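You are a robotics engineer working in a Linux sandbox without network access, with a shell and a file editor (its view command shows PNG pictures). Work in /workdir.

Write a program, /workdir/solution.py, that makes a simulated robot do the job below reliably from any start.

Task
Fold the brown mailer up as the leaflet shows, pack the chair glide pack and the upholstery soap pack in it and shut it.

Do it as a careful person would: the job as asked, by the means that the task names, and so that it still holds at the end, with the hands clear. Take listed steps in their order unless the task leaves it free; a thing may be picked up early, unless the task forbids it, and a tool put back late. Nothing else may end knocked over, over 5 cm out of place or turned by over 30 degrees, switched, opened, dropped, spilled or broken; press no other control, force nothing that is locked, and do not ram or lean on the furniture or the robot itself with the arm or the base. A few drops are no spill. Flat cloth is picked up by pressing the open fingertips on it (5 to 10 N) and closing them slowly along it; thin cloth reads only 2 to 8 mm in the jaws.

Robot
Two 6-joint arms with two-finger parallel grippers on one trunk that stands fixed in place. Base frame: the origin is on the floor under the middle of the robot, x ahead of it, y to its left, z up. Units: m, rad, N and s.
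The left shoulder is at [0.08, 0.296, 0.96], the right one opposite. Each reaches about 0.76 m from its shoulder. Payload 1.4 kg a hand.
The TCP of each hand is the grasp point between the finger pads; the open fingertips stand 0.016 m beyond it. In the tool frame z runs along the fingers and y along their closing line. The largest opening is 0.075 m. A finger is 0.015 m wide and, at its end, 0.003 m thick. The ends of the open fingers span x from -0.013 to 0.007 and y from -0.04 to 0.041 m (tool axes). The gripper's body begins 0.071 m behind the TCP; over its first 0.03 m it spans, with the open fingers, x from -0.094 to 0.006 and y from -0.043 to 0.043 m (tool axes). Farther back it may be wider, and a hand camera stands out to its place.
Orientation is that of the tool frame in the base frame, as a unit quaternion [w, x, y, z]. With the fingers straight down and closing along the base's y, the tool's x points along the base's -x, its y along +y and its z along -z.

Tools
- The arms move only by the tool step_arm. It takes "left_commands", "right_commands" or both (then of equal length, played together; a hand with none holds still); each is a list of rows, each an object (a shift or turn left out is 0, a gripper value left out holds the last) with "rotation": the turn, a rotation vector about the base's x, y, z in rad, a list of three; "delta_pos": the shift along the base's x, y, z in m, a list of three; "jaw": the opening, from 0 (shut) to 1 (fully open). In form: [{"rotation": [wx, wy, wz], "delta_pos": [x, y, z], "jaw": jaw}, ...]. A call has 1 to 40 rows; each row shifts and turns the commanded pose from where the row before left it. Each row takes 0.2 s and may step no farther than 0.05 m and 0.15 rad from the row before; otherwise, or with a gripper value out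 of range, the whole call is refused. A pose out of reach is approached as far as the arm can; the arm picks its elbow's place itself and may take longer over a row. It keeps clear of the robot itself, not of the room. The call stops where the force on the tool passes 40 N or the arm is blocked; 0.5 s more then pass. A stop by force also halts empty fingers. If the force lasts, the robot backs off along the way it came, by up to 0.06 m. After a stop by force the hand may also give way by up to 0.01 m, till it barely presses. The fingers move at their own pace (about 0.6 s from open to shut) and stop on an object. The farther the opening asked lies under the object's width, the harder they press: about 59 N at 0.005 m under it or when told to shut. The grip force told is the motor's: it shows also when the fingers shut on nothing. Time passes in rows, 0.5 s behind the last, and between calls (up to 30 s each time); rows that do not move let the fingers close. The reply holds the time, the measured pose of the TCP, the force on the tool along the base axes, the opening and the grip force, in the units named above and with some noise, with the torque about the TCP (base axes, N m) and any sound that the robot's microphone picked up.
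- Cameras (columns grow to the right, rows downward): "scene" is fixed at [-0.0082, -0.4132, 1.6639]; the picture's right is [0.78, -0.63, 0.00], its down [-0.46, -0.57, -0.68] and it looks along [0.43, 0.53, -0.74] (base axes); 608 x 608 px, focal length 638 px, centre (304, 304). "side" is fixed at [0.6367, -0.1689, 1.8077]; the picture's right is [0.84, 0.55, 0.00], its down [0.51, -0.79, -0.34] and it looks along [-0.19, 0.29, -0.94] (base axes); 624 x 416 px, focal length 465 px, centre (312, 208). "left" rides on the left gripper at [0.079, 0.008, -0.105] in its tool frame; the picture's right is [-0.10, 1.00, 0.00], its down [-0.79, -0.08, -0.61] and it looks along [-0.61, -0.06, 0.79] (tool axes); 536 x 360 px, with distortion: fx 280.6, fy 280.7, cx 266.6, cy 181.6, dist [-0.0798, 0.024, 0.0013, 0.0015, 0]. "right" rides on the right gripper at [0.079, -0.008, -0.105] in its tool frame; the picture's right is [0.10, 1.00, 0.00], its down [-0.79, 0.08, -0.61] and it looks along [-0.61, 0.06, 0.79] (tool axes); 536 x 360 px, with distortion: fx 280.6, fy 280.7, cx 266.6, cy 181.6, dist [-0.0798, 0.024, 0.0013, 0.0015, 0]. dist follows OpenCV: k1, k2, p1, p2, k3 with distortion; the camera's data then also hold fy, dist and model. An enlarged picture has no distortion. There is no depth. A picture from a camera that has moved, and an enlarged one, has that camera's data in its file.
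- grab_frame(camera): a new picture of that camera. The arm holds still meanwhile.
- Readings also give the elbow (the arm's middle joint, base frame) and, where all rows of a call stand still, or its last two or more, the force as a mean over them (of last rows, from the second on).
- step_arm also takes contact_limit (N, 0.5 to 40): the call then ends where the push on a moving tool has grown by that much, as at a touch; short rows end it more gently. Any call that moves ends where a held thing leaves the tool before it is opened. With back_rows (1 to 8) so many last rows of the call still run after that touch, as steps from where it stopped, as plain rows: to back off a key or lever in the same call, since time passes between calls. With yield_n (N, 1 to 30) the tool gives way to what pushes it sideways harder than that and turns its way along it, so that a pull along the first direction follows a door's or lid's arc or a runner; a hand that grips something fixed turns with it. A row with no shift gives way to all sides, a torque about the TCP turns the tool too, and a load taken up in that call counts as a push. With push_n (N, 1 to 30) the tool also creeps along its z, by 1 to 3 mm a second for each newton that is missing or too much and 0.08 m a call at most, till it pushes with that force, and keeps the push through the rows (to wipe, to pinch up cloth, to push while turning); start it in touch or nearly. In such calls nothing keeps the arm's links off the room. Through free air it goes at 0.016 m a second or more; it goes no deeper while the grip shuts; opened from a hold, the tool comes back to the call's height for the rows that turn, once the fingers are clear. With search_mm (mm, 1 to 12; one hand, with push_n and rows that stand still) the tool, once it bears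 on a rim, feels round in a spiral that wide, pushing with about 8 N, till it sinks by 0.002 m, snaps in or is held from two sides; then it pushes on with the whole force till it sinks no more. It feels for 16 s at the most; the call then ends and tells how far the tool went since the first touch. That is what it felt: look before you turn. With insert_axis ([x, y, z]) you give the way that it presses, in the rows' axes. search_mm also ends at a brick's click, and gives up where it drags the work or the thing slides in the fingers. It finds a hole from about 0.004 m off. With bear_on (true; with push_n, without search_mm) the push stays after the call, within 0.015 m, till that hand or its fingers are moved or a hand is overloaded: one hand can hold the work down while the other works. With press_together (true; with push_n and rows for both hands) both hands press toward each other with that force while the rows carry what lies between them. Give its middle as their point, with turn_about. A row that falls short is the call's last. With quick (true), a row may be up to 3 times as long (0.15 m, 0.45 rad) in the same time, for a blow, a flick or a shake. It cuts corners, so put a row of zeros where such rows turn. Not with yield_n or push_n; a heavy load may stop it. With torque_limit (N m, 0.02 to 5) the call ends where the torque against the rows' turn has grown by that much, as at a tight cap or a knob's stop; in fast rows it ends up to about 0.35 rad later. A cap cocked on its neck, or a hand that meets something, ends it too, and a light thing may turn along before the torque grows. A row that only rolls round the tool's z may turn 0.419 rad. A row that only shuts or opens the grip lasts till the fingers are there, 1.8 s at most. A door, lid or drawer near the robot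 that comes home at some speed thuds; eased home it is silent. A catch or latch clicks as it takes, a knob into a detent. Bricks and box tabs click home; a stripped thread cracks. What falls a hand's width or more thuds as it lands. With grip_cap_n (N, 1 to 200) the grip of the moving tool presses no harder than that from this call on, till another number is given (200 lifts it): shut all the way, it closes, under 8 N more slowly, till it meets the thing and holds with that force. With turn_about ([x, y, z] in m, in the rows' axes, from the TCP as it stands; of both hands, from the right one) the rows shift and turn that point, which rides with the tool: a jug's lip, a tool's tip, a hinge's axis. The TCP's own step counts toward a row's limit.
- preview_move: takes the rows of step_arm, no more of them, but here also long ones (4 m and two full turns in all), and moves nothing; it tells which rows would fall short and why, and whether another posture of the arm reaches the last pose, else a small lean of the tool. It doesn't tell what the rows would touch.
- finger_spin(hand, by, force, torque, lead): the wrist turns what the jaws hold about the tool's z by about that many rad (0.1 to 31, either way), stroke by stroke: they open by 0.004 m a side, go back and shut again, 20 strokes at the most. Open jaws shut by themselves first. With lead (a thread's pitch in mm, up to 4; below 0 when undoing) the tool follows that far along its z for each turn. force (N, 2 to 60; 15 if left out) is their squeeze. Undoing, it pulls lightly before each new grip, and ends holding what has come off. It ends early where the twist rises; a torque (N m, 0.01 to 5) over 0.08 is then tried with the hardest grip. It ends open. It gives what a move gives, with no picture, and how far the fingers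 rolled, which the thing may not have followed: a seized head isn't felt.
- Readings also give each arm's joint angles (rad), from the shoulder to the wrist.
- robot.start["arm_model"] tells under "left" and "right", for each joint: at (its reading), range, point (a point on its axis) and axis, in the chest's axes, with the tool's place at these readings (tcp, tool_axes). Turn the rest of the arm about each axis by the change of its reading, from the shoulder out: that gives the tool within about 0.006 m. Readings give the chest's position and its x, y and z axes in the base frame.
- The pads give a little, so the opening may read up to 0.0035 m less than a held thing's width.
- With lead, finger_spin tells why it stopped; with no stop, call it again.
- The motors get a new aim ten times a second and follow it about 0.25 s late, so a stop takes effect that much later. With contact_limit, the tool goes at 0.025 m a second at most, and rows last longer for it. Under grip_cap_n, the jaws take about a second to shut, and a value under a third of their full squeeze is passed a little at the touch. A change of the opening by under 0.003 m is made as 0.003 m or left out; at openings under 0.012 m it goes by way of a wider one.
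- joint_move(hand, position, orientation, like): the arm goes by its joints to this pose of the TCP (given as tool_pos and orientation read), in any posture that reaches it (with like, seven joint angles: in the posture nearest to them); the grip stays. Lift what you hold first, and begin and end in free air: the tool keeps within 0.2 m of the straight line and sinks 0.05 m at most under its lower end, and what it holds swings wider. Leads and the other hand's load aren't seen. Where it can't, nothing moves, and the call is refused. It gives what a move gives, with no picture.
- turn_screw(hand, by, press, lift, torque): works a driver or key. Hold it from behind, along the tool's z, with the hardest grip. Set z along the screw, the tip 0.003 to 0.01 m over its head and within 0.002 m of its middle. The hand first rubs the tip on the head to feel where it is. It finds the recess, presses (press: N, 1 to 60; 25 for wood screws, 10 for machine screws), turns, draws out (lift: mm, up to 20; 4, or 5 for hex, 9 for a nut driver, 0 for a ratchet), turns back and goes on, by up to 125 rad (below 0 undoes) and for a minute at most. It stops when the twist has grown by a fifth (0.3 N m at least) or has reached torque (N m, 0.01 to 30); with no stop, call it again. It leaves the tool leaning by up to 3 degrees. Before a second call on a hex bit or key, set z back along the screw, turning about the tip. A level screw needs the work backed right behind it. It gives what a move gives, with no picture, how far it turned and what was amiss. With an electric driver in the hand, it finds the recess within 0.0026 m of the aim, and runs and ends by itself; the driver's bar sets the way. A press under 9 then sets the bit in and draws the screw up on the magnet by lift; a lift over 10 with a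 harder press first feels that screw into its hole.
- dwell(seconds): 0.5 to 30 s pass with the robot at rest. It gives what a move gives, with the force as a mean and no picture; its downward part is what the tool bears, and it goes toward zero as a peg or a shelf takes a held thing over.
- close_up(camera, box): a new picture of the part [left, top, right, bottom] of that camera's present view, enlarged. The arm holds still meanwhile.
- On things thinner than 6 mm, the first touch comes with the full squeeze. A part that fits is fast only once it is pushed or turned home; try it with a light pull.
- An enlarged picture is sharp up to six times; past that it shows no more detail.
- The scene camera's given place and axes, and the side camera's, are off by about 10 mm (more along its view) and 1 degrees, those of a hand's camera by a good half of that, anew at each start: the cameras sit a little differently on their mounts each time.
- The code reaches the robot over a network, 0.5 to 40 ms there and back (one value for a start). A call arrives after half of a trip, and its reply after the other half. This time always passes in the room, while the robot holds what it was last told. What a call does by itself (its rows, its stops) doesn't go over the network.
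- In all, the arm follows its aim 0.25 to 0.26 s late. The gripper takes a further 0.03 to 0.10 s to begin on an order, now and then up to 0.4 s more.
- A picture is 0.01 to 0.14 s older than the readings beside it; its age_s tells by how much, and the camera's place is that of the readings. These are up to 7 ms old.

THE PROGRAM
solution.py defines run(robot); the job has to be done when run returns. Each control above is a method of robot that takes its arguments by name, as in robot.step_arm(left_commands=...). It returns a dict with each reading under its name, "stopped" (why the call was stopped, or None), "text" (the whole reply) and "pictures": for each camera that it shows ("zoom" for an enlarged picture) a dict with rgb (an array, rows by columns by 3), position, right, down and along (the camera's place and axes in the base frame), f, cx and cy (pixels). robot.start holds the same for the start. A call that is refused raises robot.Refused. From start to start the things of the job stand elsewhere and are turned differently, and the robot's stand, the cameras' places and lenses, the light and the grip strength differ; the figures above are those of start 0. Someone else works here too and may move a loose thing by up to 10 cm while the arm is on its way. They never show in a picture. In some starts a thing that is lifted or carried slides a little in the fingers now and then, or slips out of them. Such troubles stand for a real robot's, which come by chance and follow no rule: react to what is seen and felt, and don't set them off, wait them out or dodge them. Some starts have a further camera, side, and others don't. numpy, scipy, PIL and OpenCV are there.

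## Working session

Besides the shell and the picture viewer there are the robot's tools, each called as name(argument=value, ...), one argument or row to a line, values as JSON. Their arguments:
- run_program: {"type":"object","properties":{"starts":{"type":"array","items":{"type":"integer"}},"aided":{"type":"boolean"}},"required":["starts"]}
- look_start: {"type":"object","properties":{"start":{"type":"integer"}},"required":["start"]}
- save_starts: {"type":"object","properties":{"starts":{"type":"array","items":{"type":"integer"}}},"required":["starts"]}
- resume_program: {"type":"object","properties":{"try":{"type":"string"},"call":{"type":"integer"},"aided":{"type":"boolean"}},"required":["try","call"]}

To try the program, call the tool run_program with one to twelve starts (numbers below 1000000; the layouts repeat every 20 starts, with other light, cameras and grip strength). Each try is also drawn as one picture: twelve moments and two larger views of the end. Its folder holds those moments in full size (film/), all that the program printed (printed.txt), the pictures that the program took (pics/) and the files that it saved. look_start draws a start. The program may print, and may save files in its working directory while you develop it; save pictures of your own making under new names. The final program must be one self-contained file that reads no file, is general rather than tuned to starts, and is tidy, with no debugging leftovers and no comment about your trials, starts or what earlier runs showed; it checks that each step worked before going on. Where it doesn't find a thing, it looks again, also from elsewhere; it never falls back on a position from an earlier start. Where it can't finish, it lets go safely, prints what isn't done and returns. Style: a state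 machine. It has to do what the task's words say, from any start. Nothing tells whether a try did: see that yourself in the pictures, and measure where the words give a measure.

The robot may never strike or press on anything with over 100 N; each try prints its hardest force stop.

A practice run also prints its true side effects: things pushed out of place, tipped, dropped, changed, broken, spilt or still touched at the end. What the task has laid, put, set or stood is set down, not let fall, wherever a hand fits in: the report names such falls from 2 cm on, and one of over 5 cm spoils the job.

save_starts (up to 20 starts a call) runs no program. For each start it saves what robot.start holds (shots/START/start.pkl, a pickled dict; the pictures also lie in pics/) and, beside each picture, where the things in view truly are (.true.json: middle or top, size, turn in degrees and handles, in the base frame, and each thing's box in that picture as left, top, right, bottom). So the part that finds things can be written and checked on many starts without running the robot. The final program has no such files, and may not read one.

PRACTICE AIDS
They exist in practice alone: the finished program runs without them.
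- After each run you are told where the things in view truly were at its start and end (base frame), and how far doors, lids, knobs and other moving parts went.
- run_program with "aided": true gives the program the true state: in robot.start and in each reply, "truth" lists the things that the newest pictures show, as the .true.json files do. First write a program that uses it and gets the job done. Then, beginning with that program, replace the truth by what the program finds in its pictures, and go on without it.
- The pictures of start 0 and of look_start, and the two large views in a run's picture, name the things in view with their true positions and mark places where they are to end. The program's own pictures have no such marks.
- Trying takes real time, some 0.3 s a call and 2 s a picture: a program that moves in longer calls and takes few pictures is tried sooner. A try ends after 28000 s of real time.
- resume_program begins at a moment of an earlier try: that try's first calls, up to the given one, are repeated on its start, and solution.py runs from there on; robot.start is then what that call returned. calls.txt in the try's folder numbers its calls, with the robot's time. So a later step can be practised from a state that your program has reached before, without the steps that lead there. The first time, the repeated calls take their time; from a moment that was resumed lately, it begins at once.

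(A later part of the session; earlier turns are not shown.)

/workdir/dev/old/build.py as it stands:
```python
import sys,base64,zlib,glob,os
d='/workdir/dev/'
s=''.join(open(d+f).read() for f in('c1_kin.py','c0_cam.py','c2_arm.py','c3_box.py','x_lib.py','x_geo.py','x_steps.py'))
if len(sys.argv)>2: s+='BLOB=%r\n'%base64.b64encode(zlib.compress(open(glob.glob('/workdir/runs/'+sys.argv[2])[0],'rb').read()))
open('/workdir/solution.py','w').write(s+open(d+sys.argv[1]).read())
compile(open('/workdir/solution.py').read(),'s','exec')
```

```bash
cd /workdir/dev; wc -l c*.py d_dev.py; ls ../runs | tail -15; cat build.py
```

```text
   101 c0_cam.py
   151 c1_kin.py
   303 c2_arm.py
   109 c3_box.py
   274 c4_see.py
    82 c5_pack.py
   219 c6_hands.py
   807 c7_job.py
    10 c8_run.py
     7 c_head.py
   105 d_dev.py
  2168 total
103_start51
103_start53
103_start57
103_start58
103_start60
103_start70
104_start46
105_start46
106_start46
107_start44
108_start47
109_start44
110_start53
111_start53
112_start53
import sys,base64,zlib,glob,os
"build.py final | build.py [state=glob] [CHEAT=1] [STOP=n] [LOUD=a,b] [RECOVER=1]"
d='/workdir/dev/'
s=''.join(open(d+f).read() for f in('c1_kin.py','c0_cam.py','c2_arm.py','c3_box.py','c4_see.py','c5_pack.py','c6_hands.py','c7_job.py'))
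if sys.argv[1:]==['final']: s=open(d+'c_head.py').read()+s.replace('        job.enter(state, index)\n','').replace(': {tip} {q}','').replace('states, index=0):','states):').replace('    names = [state.name for state in states]','    names, index = [state.name for state in states], 0')+open(d+'c8_run.py').read()
else:
    o=dict(a.split('=') for a in sys.argv[1:]);s+=open(d+'d_dev.py').read()
    blob=base64.b64encode(zlib.compress(open(glob.glob('/workdir/runs/'+o['state'])[0],'rb').read())) if 'state' in o else None
    s+=f"DRY=False;CHEAT={o.get('CHEAT',0)};STOP={o.get('STOP',99)};RECOVER={o.get('RECOVER',0)};LOUD={[w for w in o.get('LOUD','').split(',') if w]}\nBLOB={blob!r}\n"
if 'X' in locals().get('o',{}): s+=open(d+o['X']).read()
open('/workdir/solution.py','w').write(s);compile(s,'s','exec')
```

```bash
cd /workdir/dev; cat c7_job.py
```

```text
# ------------------------------------------------------------------ the job

FRONT_END, BACK_END = -1, 1
END = {FRONT_END: "front", BACK_END: "back"}
SWIVELS = (0, 0.5, -0.5)

# The outline of the shut fingers, in millimetres from their tip.
SHUT_FINGERS = np.vstack([np.linspace(a, b, 12) * (1, s, 1) for s in (1, -1) for a, b in (
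    ((7, 2, 0), (9, 8, -29)), ((-6, 2, 0), (-34, 8, -29)), ((9, 8, -29), (10, 22, -70)),
    ((-34, 8, -29), (-83, 22, -70)))])


def touching(box, name, u, v, tool, gap=0.0):
    """Where the shut fingertips are when the fingers just touch a panel's outer face, and the way into it."""
    axes = box.frame(name)[0]
    points = SHUT_FINGERS @ (axes.T @ tool).T + (u, v, 0)
    outline = PANELS[name][3].astype(np.float32)
    over = [cv2.pointPolygonTest(outline, (point[0], point[1]), False) >= 0 for point in points]
    return box.on(name, u, v, -points[over, 2].max() - gap), axes[:, 2]


def outer_pad(box, s, u, z, roll, pitch, opening):
    """The pose in which the end of the outer finger's pad is at (u, z), across a side wall."""
    return box.at(s * (u - opening / 2 * cos(roll)), 0, z + opening / 2 * sin(roll)), box.hand(s * roll, pitch)


def tipped(box, tilt, lift):
    """The mailer with its floor tilted, standing on its front wall's edge, which rises by the angle lift."""
    axes = box.axes @ rot_x(rad(tilt))
    crease = box.at(0, -119 + 62.5 * cos(lift), 62.5 * sin(lift))
    return Mailer(crease + 0.0565 * axes[:, 1], axes, box.angles)


def carried(pose, before, after):
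    """Where a hand must be that held the mailer in this pose before it was moved."""
    change = after.axes @ before.axes.T
    return after.centre + change @ (pose[0] - before.centre), change @ pose[1]


class Job(Hands):
    """The steps of the job, each with its own motions."""

    def __init__(self, robot):
        super().__init__(robot)
        self.found = self.calibrated = self.pressed = False
        self.locked = set()
        self.packs = [Pack("chair glide pack", (0.085, 0.05, 0.019), "red"),
                      Pack("upholstery soap pack", (0.075, 0.045, 0.018), "purple")]

    def held_creases(self):
        """The creases that the locked side walls hold, which need no measuring."""
        return [name for name in CREASES for s in self.locked
                if name in END.values() or name.startswith(NAME[s]) and "wing" not in name]

    def check(self, *moved):
        self.look(moved, self.held_creases())

    def expect(self, angles):
        self.box = self.box.bent(angles)

    def site(self, x, beside, turned=0.0):
        """The mailer at that distance from the robot, that far left of the mat's middle and turned to the right."""
        return Mailer(vec(x, self.mat[1] + beside, self.box.centre[2]), rot_z(-rad(90 + turned)), self.box.angles)

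    def far_left(self):
        """From 0 to 1: how hard it is for the right hand to reach the mat."""
        return np.interp(self.mat[1], (0.2, 0.3), (0, 1))

    def site_for(self, s):
        """Where the mailer stands while this hand works on its side."""
        if s == LEFT:
            return self.site(WORK_X, -0.08, -4 * self.far_left())
        return self.site(WORK_X, np.clip(0.2 - self.mat[1], -0.07, -0.005))

    def flat_site(self):
        """Where the flat blank has most room; with its right flap raised it can lie farther right."""
        return self.site(min(WORK_X, self.mat[0] - 0.085), -0.07 if self.box.flap(RIGHT) > 30 else -0.015)

    def lies_at(self, site, slack=1.0):
        return (np.linalg.norm(site.centre - self.box.centre) < 0.016 * np.sqrt(slack)
                and abs(wrap(site.yaw - self.box.yaw)) < 0.08 * slack)

    def slide(self, s, site):
        """Slide the mailer to a site by the wall that this hand holds, and hold it down there."""
        path, start = self.path(s).line(force=np.zeros(3), rows=2), self.box
        grasp = path.tip, path.tool
        for f in parts(1 + int(np.linalg.norm(site.centre - start.centre) / 0.008 + abs(wrap(site.yaw - start.yaw)) / 0.05)):
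            path.line(*carried(grasp, start, start.toward(site, f)), rows=1)
        self.box = Mailer(site.centre, site.axes, start.angles)
        self.go(path.wait(2).line(force=-10 * EZ, rows=2).wait(2))

    def free_hands(self):
        if self.holding:
            for s in list(self.holding):
                self.let_go(s)
            self.check()

    # Finding the blank and laying it ready

    def find(self):
        self.box = None
        for swivel in SWIVELS:
            self.stand_by(swivel)
            for camera in ("left", "right", "scene"):
                view = self.view(camera)
                blank = blank_in_view(find_blank(view, TABLE_GUESS), view)
                if blank is not None:
                    self.box = Mailer(vec(*blank.centre[:2], TABLE_GUESS), rot_z(blank.yaw))
                    self.sight_blank(3)
                    self.found = True
                    return
        raise Unfinished("the mailer was not found")

    def centred(self):
        return self.lies_at(self.flat_site())

    def centre(self):
        """Slide the blank to its site under the fingertips: of both hands, or of the left one past a raised flap."""
        start, goal = self.box, self.flat_site()
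        spots = {s: [(s * 122, 0), (s * 114, 86), (s * 104, 185)] for s in self.arms}
        if start.flap(RIGHT) > 30:
            spots = {LEFT: [(0, 52)]}

        def pose(s, choice, box, height=3):
            spot, lean = choice
            return box.at(*spot, height), leaning_home(self.arms[s], start.toward(goal, 0.5).at(*spot, 0), lean)

        chosen = {s: easiest(self.arms[s], [(spot, lean) for lean in (12, 24, 36) for spot in spots[s]],
                             lambda choice: [pose(s, choice, box, height) for box in (start, goal) for height in (3, 70)])
                  for s in spots}
        self.fly(*(self.path(s).grip(0).travel(*pose(s, chosen[s], start, 70)) for s in chosen))
        paths = {s: self.path(s).line(*pose(s, chosen[s], start, 15), rows=4).line(*pose(s, chosen[s], start), rows=3)
                 .line(force=-6 * EZ, rows=3) for s in chosen}
        ends = {s: pose(s, chosen[s], goal)[0] for s in chosen}
        for s, path in paths.items():
            path.line(force=-6 * EZ + 3 * (ends[s] - path.tip) / max(np.linalg.norm(ends[s] - path.tip), 0.005), rows=2)
            for f in parts(14):
                path.line(*pose(s, chosen[s], start.toward(goal, f)), rows=1)
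        self.box = goal
        self.go(*(path.wait(2) for path in paths.values()))
        lags = {s: (ends[s] - self.arms[s].tip()[0]) * (1, 1, 0) for s in chosen}
        self.go(*(self.path(s).line(ends[s] + lags[s], rows=3).wait(2).line(ends[s], force=-6 * EZ, rows=1)
                  .line(force=np.zeros(3), rows=2).line(ends[s] + 0.07 * EZ, rows=4) for s in chosen))
        self.look(fixed=CREASES)

    def calibrate_fully(self):
        self.stand_by()
        self.sight_blank(8)
        sighted = self.box
        self.look(fixed=CREASES)
        self.calibrated = np.linalg.norm(self.box.centre - sighted.centre) < 0.005

    # Folding

    def stroke_flap(self, s, stroke):
        """Hold the floor down and move the edge of an inner wall with the pad of the outer finger.

        Each part of the stroke gives the pad's place, its push inward and downward, and the number of rows.
        """
        box = self.box
        if self.holding.get(-s) != "floor":
            self.press(-s, -s * 30, 10)

        def pad(u, z):
            return outer_pad(box, s, u, z, 7, pitch, 45)

        pitch = easiest(self.arms[s], (0, 10, 20, 30), lambda pitch: [
            outer_pad(box, s, u, z, 7, pitch, 45) for u, z in ((229, 0), (135, 40), (200, 100))])
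        self.fly(self.path(s).grip(45).swing(*pad(229, 70)))
        path = self.path(s).line(*pad(229, 8)).wait(1)
        for u, z, inward, down, rows in stroke:
            path.line(*pad(u, z), force=box.way(-s * inward, 0, -down), rows=rows)
        self.go(self.backed_out(path, 0.1))

    def crease_flap(self, s):
        """Lift the edge off the mat and push it inward, so slowly that only the first of its two close creases gives."""
        self.stroke_flap(s, [(228, 0, 0, 2.5, 4), (223, 0, 4, 2, 5), (223, -1, 3, 7, 3), (222, -1, 6, 7, 2),
                             (222, 0, 5, 1, 2), (221, 20, 4.2, 0, 2), (213, 46, 4.2, 0.4, 5), (206, 54, 5.2, 1.3, 10),
                             (198, 55, 6.5, 2.2, 16), (184, 63, 3, 1.5, 4), (184, 63, 3, 1.5, 2), (220, 58, 0, 0, 4)])
        self.expect({NAME[s] + " top": 20})
        self.check(NAME[s] + " top")

    def raise_flap(self, s):
        """Reach under the creased inner wall and bend it up, so that it can be taken hold of."""
        arc = [(160 + 63 * cos(angle), 63 * sin(angle) - 20, 2 * (angle < 60), 0, 1)
               for angle in np.linspace(20, 100, 15)]
        self.stroke_flap(s, [(228, 1, 0, 0, 1), *arc, (136, 36, 1.5, 0, 3), (136, 36, 1.5, 0, 8), (165, 42, 0, 0, 3),
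                             (207, 36, 0, 0, 4)])
        self.expect({NAME[s] + " top": 55 - self.box.angles[NAME[s] + " inner"]})
        self.let_go(-s)
        self.check(NAME[s] + " top")

    def fold_front_and_back(self):
        """Carry the blank tilted by its left flap, crease the front wall, and swing the back wall over."""
        start = self.box
        site = self.site(WORK_X - 0.015, -0.075, np.interp(self.mat[1], (0.17, 0.3), (0, 10)))
        goal = self.site_for(LEFT)
        flap = start.flap(LEFT) + 2

        def on_flap(box, pitch, off=0.0):
            tool = box.hand(flap - 88, pitch)
            return box.at(-157 - 36 * cos(flap), 15, 1.5 + 36 * sin(flap)) - off * tool[:, 2], tool

        pitch = easiest(self.arms[LEFT], (-8, -2, 4, 10, 16), lambda pitch: [
            on_flap(box, pitch, off) for box in (start, site, goal) for off in (0, 0.07)])
        self.pinch(LEFT, *on_flap(start, pitch), 38, 0.07, "flap")
        grasp = self.arms[LEFT].tip(planned=True)

        def tilt(path, box, angle, lift):
            return path.line(*carried(grasp, start, tipped(box, angle, lift)), rows=1)

        def behind_lid(floor, angle, back, v):
            """The pose of the right hand's shut fingers behind the lid."""
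            steep = angle + back
            rise, swing = np.interp(steep, (100, 150), (28, 42)), np.interp(steep, (55, 155), (15, 20))
            roll = np.interp(steep, (55, 155), (20, 70))
            tool = site.axes @ tool_axes(vec(-cos(rise) * cos(swing), cos(rise) * sin(swing), -sin(rise)),
                                         vec(0, -cos(roll), -sin(roll)))
            return floor.bent({"back": back}).on("lid", 52, v, np.interp(steep, (55, 120, 155), (-14, -7, -3))), tool

        def swing_back(first, last):
            path = self.path(RIGHT)
            for back in sweep(first, last, 14):
                path.line(*behind_lid(site, 0, back, np.interp(back, (90, 140), (205, 165))), rows=1)
            return path

        left = self.path(LEFT)
        for f in parts(12):
            tilt(left, start.toward(site, f), 30 * f, 30 * f)
        self.box = site
        self.go(left.wait(1))

        pin, tool = site.at(35, -85, 3), site.hand(20, 9, 85)
        self.go(self.come_to(RIGHT, pin - 0.025 * tool[:, 2], tool, 0, 0.055))
        left = self.path(LEFT)
        for f in parts(6):
            tilt(left, site, 30 + 10 * f, 30 - 30 * f)
        self.go(left, self.path(RIGHT).line(pin, rows=6).line(force=-8 * EZ, rows=3).wait(1))
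        left = self.path(LEFT)
        for angle in sweep(40, 55, 8):
            tilt(left, site, angle, 0)
        self.go(left.wait(2))
        self.robot.dwell(seconds=15)
        left = self.path(LEFT)
        for f in parts(5):
            tilt(left, site, 55 - f, 28 * f)
        self.go(left, self.backed_out(self.path(RIGHT).wait(2).line(force=np.zeros(3), rows=2), 0.11).wait(1))

        self.go(self.come_to(RIGHT, *behind_lid(tipped(site, 54, 28), 54, -9, 250), 0, 0.1))
        left, right = self.path(LEFT), self.path(RIGHT)
        for f in parts(16):
            angle, lift = 54 * (1 - f), 28 * max(0, 1 - 2 * f)
            tilt(left, site, angle, lift)
            right.line(*behind_lid(tipped(site, angle, lift), angle, 99 * f - 9, 250 - 45 * f), rows=1)
        self.go(left.wait(2), right.wait(2))
        self.go(swing_back(90, 157).wait(2))
        self.robot.dwell(seconds=25)
        right = swing_back(157, 80)
        self.go(right.line(right.tip - 0.09 * right.tool[:, 2]))
        self.rest(RIGHT)
        left = self.path(LEFT)
        for f in parts(8):
            tilt(left, site.toward(goal, f), 0, 0)
        self.go(left.wait(1))
        self.box = goal.bent({"front": 29, "back": 81})
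        self.let_go(LEFT)
        self.check("front", "back")

    def hold_front(self, s):
        """Stand the front wall upright with this hand, slide the mailer to where the other works, and hold it."""
        if self.holding.get(s) == "front wall":
            return
        self.free_hands()

        def pose(box, angle, off=0.0):
            box = box.bent({"front": angle})
            return (box.on("front", s * 50, -84.5, THICK / 2 - off),
                    box.frame("front")[0] @ rot_x(HALF_PI) @ box.axes.T @ box.hand(s * 29, 0, s * 90))

        box, resting = self.box, self.box.angles["front"]
        angle = max(resting, min(resting + 30, 62))
        self.pinch(s, *pose(box, angle, 28 * np.tan(rad(angle - resting))), 41, 0.055, "front wall")
        path = self.path(s).line(*pose(box, angle), rows=3).line(force=-6 * EZ * (angle < 80), rows=2)
        for step in sweep(angle, 91, 6):
            path.line(*pose(box, step))
        self.go(path)
        self.expect({"front": 90})
        self.slide(s, self.site_for(-s))
        self.check()

    def push_over(self, s, name, pose, first, last, force):
        """Push a panel round with the shut fingers, hold it there till its crease has set, and let it come back."""
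        def at(angle, gap=0.0):
            angles, u, v, tool = pose(angle)
            tip, inward = touching(self.box.bent(angles), name, u, v, tool, gap)
            return tip, tool, inward

        tip, tool, _ = at(first - 4, 8)
        path = self.come_to(s, tip, tool, 0, 0.04)
        for angle in sweep(first, last, int((last - first) / 7)):
            tip, tool, inward = at(angle)
            path.line(tip, tool, force=force(angle) * inward)
        self.go(path.wait(2))
        self.robot.dwell(seconds=15)
        path, free = self.path(s), 0.65 * (last - 12) - 5
        for angle in sweep(last, free + 3, 5):
            tip, tool, inward = at(angle)
            path.line(tip, tool, force=force(last) * inward * max(0, angle - free - 15) / 60)
        self.go(self.backed_out(path.line(at(free, 6)[0]), max(0.11, path.tip[2] - self.box.centre[2] + 0.03)))

    def brace_back(self, s):
        """Press the floor with this hand so that its body keeps the loose back wall from tipping forward."""
< truncated lines 313-514 >
... 0))) < 0.8
            grasp = self.grasp_for(pack, 0.025 if crosswise else 0.004)
            if grasp is None:
                self.turn_pack(pack)
                self.find_pack(pack)
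                continue
            self.fly(self.path(RIGHT).grip(75).travel(grasp[0] + 0.055 * EZ, grasp[1]))
            expected = pack.centre
            if not pack.locate([self.view("right")], height, lambda point: np.linalg.norm(point - expected) < 0.15):
                self.find_pack(pack)
                continue
            grasp = self.grasp_for(pack, 0.004)
            if grasp and np.linalg.norm(pack.centre - expected) < 0.02:
                break
        else:
            raise Unfinished(f"the {pack.name} cannot be taken hold of")
        tip, tool, lean = grasp
        if np.linalg.norm(turn_of(tool @ arm.tip(planned=True)[1].T)) > 0.3:
            self.fly(self.path(RIGHT).travel(tip + 0.055 * EZ, tool))
        self.take(pack, tip, tool)
        self.go(self.path(RIGHT).line(tip + 0.055 * EZ))
        return lean

    def take(self, pack, tip, tool):
        """Lower the open fingers round a pack, shut them, and check that they hold it by its width."""
        self.go(self.path(RIGHT).line(tip + 0.025 * EZ, tool).line(tip, speed=0.03).wait(2))
        self.go(self.path(RIGHT).grip(0, 7), grip_cap_n=30)
        self.holding[RIGHT], pack.taken_at = pack, (tip, tool)
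        if abs(self.arms[RIGHT].width + 0.001 - pack.size[1]) > 0.005:
            raise Unfinished(f"the {pack.name} was missed")

    def set_down(self, pack, tip, tool):
        """Lower the held pack till it bears on the mailer's floor, and let go of it."""
        path = self.path(RIGHT).line(tip + 0.012 * EZ, tool)
        self.go(path.wait(2))
        tip = tip + np.clip(path.tip - self.arms[RIGHT].tip()[0], -0.006, 0.006) * (0.7, 0.7, 0)
        path = self.path(RIGHT).line(tip, speed=0.02).line(force=-1.5 * EZ, rows=2).wait(1)
        self.go(path.line(force=np.zeros(3), rows=1).line(path.tip + 0.001 * EZ))
        self.go(self.path(RIGHT).grip(1000 * pack.size[1] + 9, 5))
        del self.holding[RIGHT]

    def lies_inside(self, pack, u, roll):
        """Look down into the mailer and tell whether a pack lies on its floor."""
        box = self.box
        self.fly(self.path(RIGHT).line(box.at(u, -6, 105), box.hand(roll, 31), speed=0.08).grip(75, 2))
        view = self.view("right")
        return pack.locate([view.hide(box.walls_toward(view.place))], box.centre[2] + THICK / 1000,
                           lambda point: np.all(np.abs(box.local(point)[:2]) < (85, 60)))

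    def stow(self, pack, u, roll):
        """Set a pack down on the mailer's floor, clear of where the wings and the tuck flap come in."""
        self.make_room()
        box = self.box
        if pack.taken_at is None or not self.lies_inside(pack, u, roll):
            lean = self.pick(pack)
            pitch = np.clip(lean, 29, 36 - roll / 4)
            tool, z = box.hand(roll, pitch), 7 + 40 * sin(abs(lean - pitch)) + 25 * sin(roll)
            path = self.path(RIGHT).travel(box.at(225, -8, z + 85), tool)
            self.go(path.line(box.at(u, 0, z + 80), speed=0.1).wait(2))
            self.set_down(pack, box.at(u, 5, z), tool)
        pack.packed = self.lies_inside(pack, u, roll)
        corners = box.local(pack.corners())
        if pack.packed and (np.abs(corners[:, 0]).max() > 80 or corners[:, 1].min() < -51):
            skew = wrap(2 * (pack.yaw - box.yaw - HALF_PI)) / 2
            tool, z = box.hand(roll, 32), 8 + 25 * sin(roll)
            self.go(self.path(RIGHT).grip(1000 * pack.size[1] + 14, 2))
            self.take(pack, box.at(*box.local(pack.centre)[:2] + (0, 3), z), rot_z(np.clip(skew, -0.3, 0.3)) @ tool)
            self.set_down(pack, box.at(u, 5, z), tool)
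            pack.packed = self.lies_inside(pack, u, roll)
        self.fly(self.path(RIGHT).line(box.at(195, -20, 135), speed=0.12))
        self.check()

    # Shutting

    def hold_side(self, s, site=None):
        """Take a side wall between the fingers, slide the mailer to its site and hold it down."""
        if self.holding.get(s) == "side wall":
            return
        self.free_hands()
        self.pinch(s, self.box.at(s * 89.8, -17, 43), self.box.hand(s * 2, 40), 38, 0.052, "side wall", 0.006, 0.013)
        self.slide(s, site or (self.site_for(LEFT) if s == RIGHT else self.site(WORK_X, -0.08)))
        self.check()

    def fold_tuck(self):
        self.hold_side(LEFT)
        start = self.box

        def pose(tuck, lid):
            box = start.bent({"tuck": tuck, "lid": lid})
            return (box.on("tuck", 48, 259.5),
                    box.frame("tuck")[0] @ tool_axes(-vec(sin(65), cos(65), 0), vec(cos(65), -sin(65), 0)))

        tuck, lid = start.angles["tuck"], start.angles["lid"]
        self.pinch(RIGHT, *pose(tuck, lid), 52, 0.07, "tuck flap")
        path = self.path(RIGHT)
        for f in parts(12):
            path.line(*pose(tuck + f * (105 - tuck), lid + f * (-25 - lid)))
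        self.go(path.wait(2))
        self.robot.dwell(seconds=15)
        path = self.path(RIGHT)
        for f in parts(6):
            path.line(*pose(105 - 45 * f, 25 * f - 25))
        self.go(path.wait(1).grip(38, 4).line(path.tip - 0.07 * path.tool[:, 2]), may_lose=True)
        del self.holding[RIGHT]
        self.expect({"tuck": 58, "lid": 0})
        self.check("tuck")

    def fold_wing(self, s):
        self.hold_side(-s)
        name, box = NAME[s] + " wing", self.box

        def pose(angle):
            tool = box.hand(s * np.interp(angle, (0, 160), (46, 55)), np.interp(angle, (0, 90, 160), (10, 35, 50)))
            return {name: angle}, s * 121, 182, tool

        first = box.angles[name] - 4
        self.push_over(s, name, pose, first, 162, lambda angle: 2.3 * min(1, (angle - first) / 20))
        self.expect({name: 88})
        self.check(name)

    def shut(self):
        """Straddle lid and tuck flap with one hand, bring the flap in behind the front wall, and press the lid home."""
        self.free_hands()
        box, arm = self.box, self.arms[LEFT]
        # One finger of the right hand bears on the side wall, clear of the lid; the other hangs outside.
        top, tool = box.at(96, 0, 60.5), box.hand(45, 15)
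        path = self.come_to(RIGHT, top + 0.015 * EZ, tool, 16, 0.05)
        self.go(path.line(top, rows=4).line(force=-14 * EZ, rows=3).wait(1))
        self.holding[RIGHT] = "wall's top"

        def tool_at(pitch):
            return box.axes @ rot_x(rad(pitch)) @ box.axes.T @ box.hand(-22, 0, -90)

        def straddle(lid, tuck, down, pitch, slack):
            bent, across = box.bent({"lid": lid, "tuck": tuck}), box.way(0, cos(pitch), sin(pitch))
            front, normal = bent.on("tuck", 0, 229.5 + down, 0), bent.frame("lid")[0][:, 2]
            opening = np.clip(1000 * (bent.on("lid", 0, 0, 0) - front) @ normal / (across @ normal) + slack, 10, 72)
            return front + across * opening / 2000, tool_at(pitch), opening

        def on_lid(lid, along, opening, pitch):
            rear = box.bent({"lid": lid}).on("lid", 0, 119.4 + along, 0)
            return rear - box.way(0, cos(pitch), sin(pitch)) * opening / 2000, tool_at(pitch), opening

        def follow(offset, tip, tool, opening, down):
            """Go on to a pose; give the offset that makes up for how far the hand was pushed off it."""
            self.go(self.path(LEFT).grip(opening).line(tip + offset, tool, force=-down * EZ, rows=3).wait(1),
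                    may_lose=True)
            return np.clip(0.85 * offset + 0.6 * (tip - arm.tip()[0]), -0.025, 0.025)

        # Each stage: lid, tuck flap, the front finger's place on it, pitch, slack in the jaws, and the push down.
        # Once both fingertips bear on the card, the hand rolls with the lid so that they need not slide.
        stages = np.array([(box.angles["lid"], box.angles["tuck"], 33, 6, 18, 0), (7, 88, 33, 5, 18, 3),
                           (9, 102, 35, 3, 13, 3.5), (12, 109, 38, 3, 1, 4), (22, 119, 44, 3, -1, 5.5),
                           (35, 122, 44, 8, -1, 5), (51, 123, 44, 21, -1, 4), (66, 123, 43, 35, -1, 3.5)])
        tip, tool, opening = straddle(*stages[0, :5])
        above = tip + 0.023 * EZ
        self.fly(self.path(LEFT).grip(opening).swing(above + box.way(-0.1, 0, 0), tool).line(above))
        offset = np.zeros(3)
        for before, after in zip(stages, stages[1:]):
            for stage in before + np.outer(parts(3), after - before):
                offset = follow(offset, *straddle(*stage[:5]), stage[5])
        for stage in ((71, 69, 45, 24), (72, 69, 54, 14), (74, 68, 66, 7), (79, 66, 72, 5), (85, 64, 72, 5),
                      (90, 64, 72, 5)):
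            offset = follow(offset, *on_lid(*stage), 4.5)
        self.go(self.path(LEFT).line(force=-5 * EZ, rows=2).wait(3))
        self.robot.dwell(seconds=20)
        path = self.path(LEFT).line(force=np.zeros(3), rows=2)
        self.go(path.line(path.tip + 0.09 * EZ), may_lose=True)
        self.expect({"lid": 90, "tuck": 89, "left wing": 89, "right wing": 89})
        self.let_go(RIGHT)
        self.check("lid")

    def press_lid(self):
        """Press the lid the rest of the way down, near its front edge."""
        top, tool = self.box.on("lid", 0, 212, 0), self.box.hand(-20, 15)
        path = self.come_to(LEFT, top + 0.008 * EZ, tool, 0, 0.06).line(self.box.at(0, -36, 64), force=-6 * EZ, rows=8)
        self.go(path.wait(2))
        self.robot.dwell(seconds=20)
        self.go(self.backed_out(self.path(LEFT).line(force=np.zeros(3), rows=2), 0.14))
        self.expect({"lid": 90})
        self.check("lid")
        self.pressed = True

    # After a step has failed

    def withdraw(self):
        """Let go of everything, setting a pack down first, and take both hands up."""
        for s in sorted(self.arms, key=lambda s: s in self.holding):
            arm, held = self.arms[s], self.holding.pop(s, None)
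            if isinstance(held, Pack) and arm.width > 0.015:
                self.put_back(*held.taken_at)
            arm.give_in()
            self.go(self.path(s).wait(3), may_lose=True)
            path = self.path(s).grip(1000 * arm.width + 20, 4)
            if path.tip[2] < TABLE_GUESS + 0.12:
                path.reachable_part(path.tip - path.tool[:, 2] * 0.11)
            self.go(path, may_lose=True)

    def put_back(self, tip, tool):
        """Set the held pack down where it was taken from."""
        path = self.path(RIGHT)
        if np.linalg.norm((path.tip - tip)[:2]) > 0.05:
            path.reachable_part(vec(*path.tip[:2], tip[2] + 0.09)).travel(tip + 0.055 * EZ, tool)
        self.go(path.line(tip + 0.012 * EZ, tool).line(tip, speed=0.02).wait(2), may_lose=True)

    def search(self):
        """Look for the mailer from farther away, from one place after the other, and measure it anew."""
        loose = [name for name in CREASES if name not in self.held_creases() and "inner" not in name]
        last = self.box
        for swivel in SWIVELS:
            self.stand_by(swivel)
            self.box = find_nearby(last, [self.view(NAME[s]) for s in self.arms])
            if attempt(self, "look again", partial(self.check, *loose)):
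                return
            self.box = last
        raise Unfinished("the mailer was lost from sight")

    def recover(self):
        self.withdraw()
        if self.calibrated:
            self.search()
        else:
            self.found = False


class State:
    """A state of the job: what is done in it, when it is over, and the state to go back to if it fails."""

    def __init__(self, name, act, is_over, back_to=None, tries=3):
        self.name, self.act, self.is_over = name, act, is_over
        self.back_to, self.tries = back_to or name, tries


def make_states(job):
    def bent(name, least):
        return lambda: job.box.angles[name] >= least

    def flap_bent(s, least):
        return lambda: job.box.flap(s) >= least

    def first_folds(s):
        crease = State(f"crease the {NAME[s]} flap", partial(job.crease_flap, s), flap_bent(s, 12), tries=8)
        return [crease, State(f"raise the {NAME[s]} flap", partial(job.raise_flap, s), flap_bent(s, 42), crease.name, 4)]

    states = [State("find the mailer", job.find, lambda: job.found, tries=5),
              State("lay it ready", job.centre, job.centred, "find the mailer", 5),
              State("calibrate", job.calibrate_fully, lambda: job.calibrated and job.centred(), "find the mailer")]
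    states += first_folds(RIGHT) + [State("make room on the left", job.centre, job.centred, tries=4)] + first_folds(LEFT)
    states += [State("fold the front and back walls", job.fold_front_and_back, bent("back", 55))]
    for s in (LEFT, RIGHT):
        side = NAME[s]
        states += [State(f"fold the {side} {END[end]} ear", partial(job.fold_ear, s, end),
                         bent(f"{side} {END[end]} ear", 78)) for end in (BACK_END, FRONT_END)]
        states += [State(f"fold the {side} flap", partial(job.fold_flap, s), flap_bent(s, 88)),
                   State(f"stand the back wall up for the {side} wall", partial(job.straighten_back, s),
                         bent("back", 79)),
                   State(f"lock the {side} wall", partial(job.roll_side, s), lambda s=s: s in job.locked,
                         f"fold the {side} back ear", 5)]
    states += [State(f"pack the {pack.name}", partial(job.stow, pack, u, roll), lambda pack=pack: pack.packed, tries=5)
               for pack, u, roll in zip(job.packs, (-37, 27), (12, 0))]
    return states + [State("fold the left wing", partial(job.fold_wing, LEFT), bent("left wing", 78)),
                     State("fold the tuck flap", job.fold_tuck, bent("tuck", 45)),
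                     State("fold the right wing", partial(job.fold_wing, RIGHT), bent("right wing", 78)),
                     State("shut the lid", job.shut, bent("lid", 70), "fold the left wing"),
                     State("press the lid home", job.press_lid, lambda: job.pressed and job.box.angles["lid"] >= 84)]


def attempt(job, name, act):
    """Do something; tell whether it ran to its end."""
    try:
        act()
    except (Unfinished, job.robot.Refused) as trouble:
        print(f"{name}: {trouble}")
        return False
    return True


def work(job, states, index=0):
    """Go through the states; give those that are left undone."""
    names = [state.name for state in states]
    while index < len(states):
        state = states[index]
        if state.is_over():
            index += 1
            continue
        if not state.tries:
            break
        state.tries -= 1
        job.enter(state, index)
        if not (attempt(job, state.name, state.act) or any(attempt(job, "recover", job.recover) for _ in range(3))):
            break
        if not state.is_over():
            index = names.index(state.back_to)
    return names[index:]
```

```bash
cd /workdir/dev; sed -n 311,516p c7_job.py
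```

```text
    def brace_back(self, s):
        """Press the floor with this hand so that its body keeps the loose back wall from tipping forward."""
        if not self.lies_at(self.site_for(-s), 4):
            self.hold_front(s)
        if self.holding.get(s) != "floor":
            self.free_hands()
            self.press(s, s * 30, 10, [(25, 20)])

    def fold_ear(self, s, end):
        if end == BACK_END and not self.locked:
            self.brace_back(-s)
        else:
            self.hold_front(-s)
        name, box = f"{NAME[s]} {END[end]} ear", self.box
        back = box.angles["back"]

        def front_pose(angle):
            tool = box.hand(s * 15, np.interp(angle, (0, 70, 150), (21, 18, 12)))
            return {name: angle}, s * np.interp(angle, (0, 60), (130.3, 126.3)), -90.5, tool

        def back_pose(angle):
            """The hand winds between the wing and the flap, and a loose back wall gives way to it."""
            roll, pitch, spin, loaded = (np.interp(angle, (-4, 10, 25, 45, 70, 160), values) for values in (
                (42, 40, 36, 32, 16, 18), (14, 11, 26, 32, 46, 45), (12, -8, -13, -14, -13, 0), (81, 81, 81, 81, 80, 60)))
            wall = back if self.locked else np.interp(angle - box.angles[name], (0, 10), (back, loaded))
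            return ({name: angle, "back": wall}, s * np.interp(angle, (0, 60), (130.3, 126.3)), 90.5,
                    box.hand(s * roll, pitch, s * spin))

        first = max(0, box.angles[name] - 5)
        self.push_over(s, name, back_pose if end == BACK_END else front_pose, first, 160,
                       lambda angle: 1.5 * min(1, (angle - first) / 20))
        self.expect({name: 90, "back": back if self.locked or end == FRONT_END else 65})
        if self.holding[-s] == "floor":
            self.let_go(-s)
        self.check(name, *[NAME[s] + " wing"] * (end == BACK_END))

    def fold_flap(self, s):
        self.hold_front(-s)
        top, inner, box = NAME[s] + " top", NAME[s] + " inner", self.box
        first, kink = box.flap(s), box.angles[inner]

        def pose(angle):
            return ({top: angle - kink, inner: kink}, s * 205, 0,
                    box.hand(s * np.interp(angle, (50, 100, 160), (30, 10, 8)), 25))

        self.push_over(s, inner, pose, first, 168, lambda angle: 3 * min(1, (angle - first) / 70))
        self.expect({top: 102 - kink})
        self.check(top)

    def straighten_back(self, s):
        """Nudge the lid forward till the back wall stands upright."""
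        self.hold_front(-s)
        box, tool = self.box, self.box.hand(s * 55, 22, s * 70)

        def behind(angle, gap):
            return box.bent({"back": angle}).on("lid", s * 64, 238, -gap)

        self.fly(self.path(s).swing(box.at(s * 160, 0, 200), tool))
        path = self.come_to(s, behind(box.angles["back"], 20), tool, 0, 0.05)
        for angle in np.linspace(box.angles["back"], 98, 6):
            path.line(behind(angle, 12))
        path.wait(5).line(behind(76, 16))
        self.go(path.line(path.tip - 0.06 * tool[:, 2]))
        self.expect({"back": 83})
        self.check("back")

    def tip_up(self, s):
        """Tip the mailer by its front wall till a finger fits under this side wall; give the place of the wall's end."""
        box, holder = self.box, self.arms[-s]
        first, axes = holder.tip()
        end = start = box.on(NAME[s] + " outer", s * 157, 0, 0)
        for _ in range(3):
            missing = 21 - box.local(end)[2]
            if missing > 4:
                path = self.path(-s).line(force=-3 * EZ, rows=2)
                self.go(path.swivel(box.at(-s * 93, 0, 0), box.way(0, -s * missing / 250, 0), 3).wait(2))
                tip, tool = holder.tip()
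                end = tip + tool @ axes.T @ (start - first)
        return box.local(end)[::2] * (s, 1)

    def roll_side(self, s):
        """Raise a side wall over its ears, roll the inner wall down inside, and squeeze till the tabs lock."""
        self.hold_front(-s)
        box, side = self.box, NAME[s]
        held, force = self.arms[-s].tip(planned=True), self.arms[-s].force

        def pad(u, z, roll, opening):
            return outer_pad(box, s, u, z, roll, 28, opening)

        def behind_wall(angle, gap=0):
            out, reach = np.interp(angle, (15, 45), (7, 2.5)) + gap, np.interp(angle, (45, 90), (50, 48))
            return pad(93.3 + reach * cos(angle) + out * sin(angle), 1.5 + reach * sin(angle) - out * cos(angle), 45, 75)

        first = box.angles[side + " outer"]
        if first < 25:
            u, z = self.tip_up(s)
            self.go(self.come_to(s, *pad(u + 19 - z, 8, 45, 75), 75, 0.09).line(*pad(u - 8, 8, 45, 75), rows=3).wait(1))
        else:
            self.go(self.come_to(s, *behind_wall(first, 7), 75, 0.09))
        path = self.path(s)
        for angle in sweep(max(first, 15), 90, 13):
            path.line(*behind_wall(angle), force=2 * box.way(-s * sin(angle), 0, cos(angle)))
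        self.go(path.wait(2), self.path(-s).wait(3).line(*held, force=force, rows=4), may_lose=True)
        if np.linalg.norm(self.arms[s].tip()[0] - path.tip) > 0.022:
            raise Unfinished(f"the {side} wall does not rise")
        path = self.path(s)
        for roll, opening in ((37, 70), (29, 64), (21, 58), (14, 54), (9, 50)):
            path.grip(opening).line(*pad(95.5, 50, roll, opening))
        path.wait(3)
        for z, opening, roll, down, rows in ((50, 50, 7, 3, 2), (42, 49, 6, 5, 2), (34, 48, 5, 6, 2), (26, 46, 4, 7, 3),
                                             (18, 44, 3, 6.5, 3), (10, 42, 2, 5.5, 3)):
            path.grip(opening).line(*pad(95.5, z - opening * sin(roll), roll, opening),
                                    force=box.way(-s * 1.5, 0, -down), rows=rows)
        self.go(path.wait(3), may_lose=True)
        self.heard = ""
        self.go(self.path(s).line(force=-2 * EZ, rows=2).grip(27).line(*pad(95.5, 15, 1, 27), rows=3).wait(1),
                may_lose=True)
        self.go(self.path(s).grip(0).line(*pad(95.5, 15, 1, 10), force=np.zeros(3), rows=2).wait(6), may_lose=True)
        doubled = 0.006 < self.arms[s].width < 0.012
        # The pad's friction draws the inner wall down, so that its tabs sink into the slots.
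        self.go(self.path(s).wait(3).line(*pad(95.5, 4, 1, 10), force=-14 * EZ, rows=6).wait(3),
                grip_cap_n=5, may_lose=True)
        self.go(self.path(s).line(force=-5 * EZ, rows=3).wait(12).line(force=np.zeros(3), rows=3),
                grip_cap_n=1, may_lose=True)
        self.go(self.path(s).grip(26, 5), may_lose=True)
        self.go(self.backed_out(self.path(s), 0.12), grip_cap_n=FULL_GRIP, may_lose=True)
        if doubled and "click" not in self.heard:
            top, tool = box.at(s * 88, 0, 67), box.hand(s * 20, 20)
            path = self.come_to(s, top + 0.012 * EZ, tool, 0, 0.03).line(top, rows=4).line(force=-14 * EZ, rows=3)
            self.go(path.wait(5).line(force=np.zeros(3), rows=2).grip(14, 3).line(top + 0.05 * EZ))
        self.expect({side + " outer": 89.6, side + " top": 84, side + " inner": 95.5, side + " front ear": 90,
                     side + " back ear": 90, "front": 90, "back": 89.5})
        if doubled and "click" in self.heard:
            self.locked.add(s)
            self.check()
        else:
            self.check(side + " outer", side + " inner", side + " top", "back")

    # Packing

    def make_room(self):
        """Stand the folded mailer where the right hand reaches into it, and let go of it."""
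        far = self.far_left()
        goal = self.site(WORK_X - 0.02 * far, -0.08 - 0.03 * far, -28 * far)
        if not self.lies_at(goal):
            if LEFT in self.holding:
                self.slide(LEFT, goal)
            else:
                self.hold_side(RIGHT, goal)
        self.free_hands()

    def find_pack(self, pack):
        """Look for a pack on the table beside the mat, from one place after the other."""
        height, arm = self.box.centre[2], self.arms[RIGHT]

        def outside(point):
            return np.any(np.abs(self.box.local(point)[:2]) > (95, 60)) and point[1] < self.mat[1] + 0.245

        for x, beside, heading in ((-0.06, -0.36, 0), (-0.06, -0.46, 0.2), (-0.08, -0.3, -0.6), (-0.12, -0.3, 0.6)):
            tip = vec(np.clip(self.mat[0] + x, 0.33, 0.47), self.mat[1] + beside, height + 0.19)
            tool = easiest(arm, [rot_z(heading) @ rot_y(-rad(lean)) @ DOWN for lean in (10, 20, 30)],
                           lambda tool: [(tip, tool)])
            self.fly(self.path(RIGHT).grip(75).travel(tip, tool).wait(1))
            if pack.locate([self.view("right")], height, outside):
                return
        self.rest(RIGHT)
        if not pack.locate([self.view(camera) for camera in ("left", "scene")], height, outside):
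            raise Unfinished(f"the {pack.name} was not found")

    def grasp_for(self, pack, least_room):
        """The pose in which the hand best takes a pack by its long sides and its lean along the pack, or None."""
        best = np.inf, None
        for lean, across, half_turn in product((32, 27, 36, 22, 39, 42, 45, 47), (0, 4, -4, 8, -8, 12, -12), (0, np.pi)):
            tool = pack.axes @ rot_z(half_turn) @ rot_x(rad(across)) @ rot_y(-rad(lean)) @ DOWN
            tip = pack.centre + EZ * (0.033 * sin(abs(across)) - 0.0025) + 0.005 * tool[:, 2] * (1, 1, 0)
            room = min(room_at(self.arms[RIGHT], tip + height * EZ, tool) for height in (0, 0.05))
            camera = self.box.local(tip + tool @ vec(0.09, 0, -0.13))
            cost = abs(lean - 32) + 2 * max(0, lean - 35) + 1.5 * abs(across) + 330 * max(0, 0.036 - room)
            if room > least_room and cost < best[0] and np.any(np.abs(camera[:2]) > (175, 100)):
                best = cost, (tip, tool, lean)
        return best[1]

    def turn_pack(self, pack):
        """Push the nearer end of a pack round, so that it points more toward the right shoulder."""
        arm = self.arms[RIGHT]
        home = (arm_root(arm.hand) - pack.centre) * (1, 1, 0)
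        along, across = (axis * np.sign(axis @ home) for axis in pack.axes.T[:2])
        first = pack.centre + 0.36 * pack.size[0] * along - (pack.size[1] / 2 + 0.012) * across - 0.001 * EZ
        pivot = pack.centre - 0.04 * along
        way = [pivot + turn(rad(angle) * np.cross(along, across)) @ (first - pivot) for angle in range(0, 36, 7)]
        tool = easiest(arm, [leaning_home(arm, first, lean) for lean in (20, 26, 32, 38, 44)],
                       lambda tool: [(first - 0.012 * across + height * EZ, tool) for height in (0, 0.05)])
        self.fly(self.path(RIGHT).grip(0).travel(first - 0.012 * across + 0.05 * EZ, tool))
        path = self.path(RIGHT).line(first - 0.012 * across, speed=0.05)
        for point in way:
            path.line(point, speed=0.03)
        self.go(path.wait(2).line(way[-2]).line(path.tip + 0.06 * EZ))

    def pick(self, pack):
        """Take a pack up; give the lean of the hand that holds it."""
        arm, height = self.arms[RIGHT], self.box.centre[2]
        self.find_pack(pack)
        for _ in range(6):
            crosswise = abs(pack.axes[:, 0] @ unit((pack.centre - arm_root(arm.hand)) * (1, 1, 0))) < 0.8
            grasp = self.grasp_for(pack, 0.025 if crosswise else 0.004)
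            if grasp is None:
```

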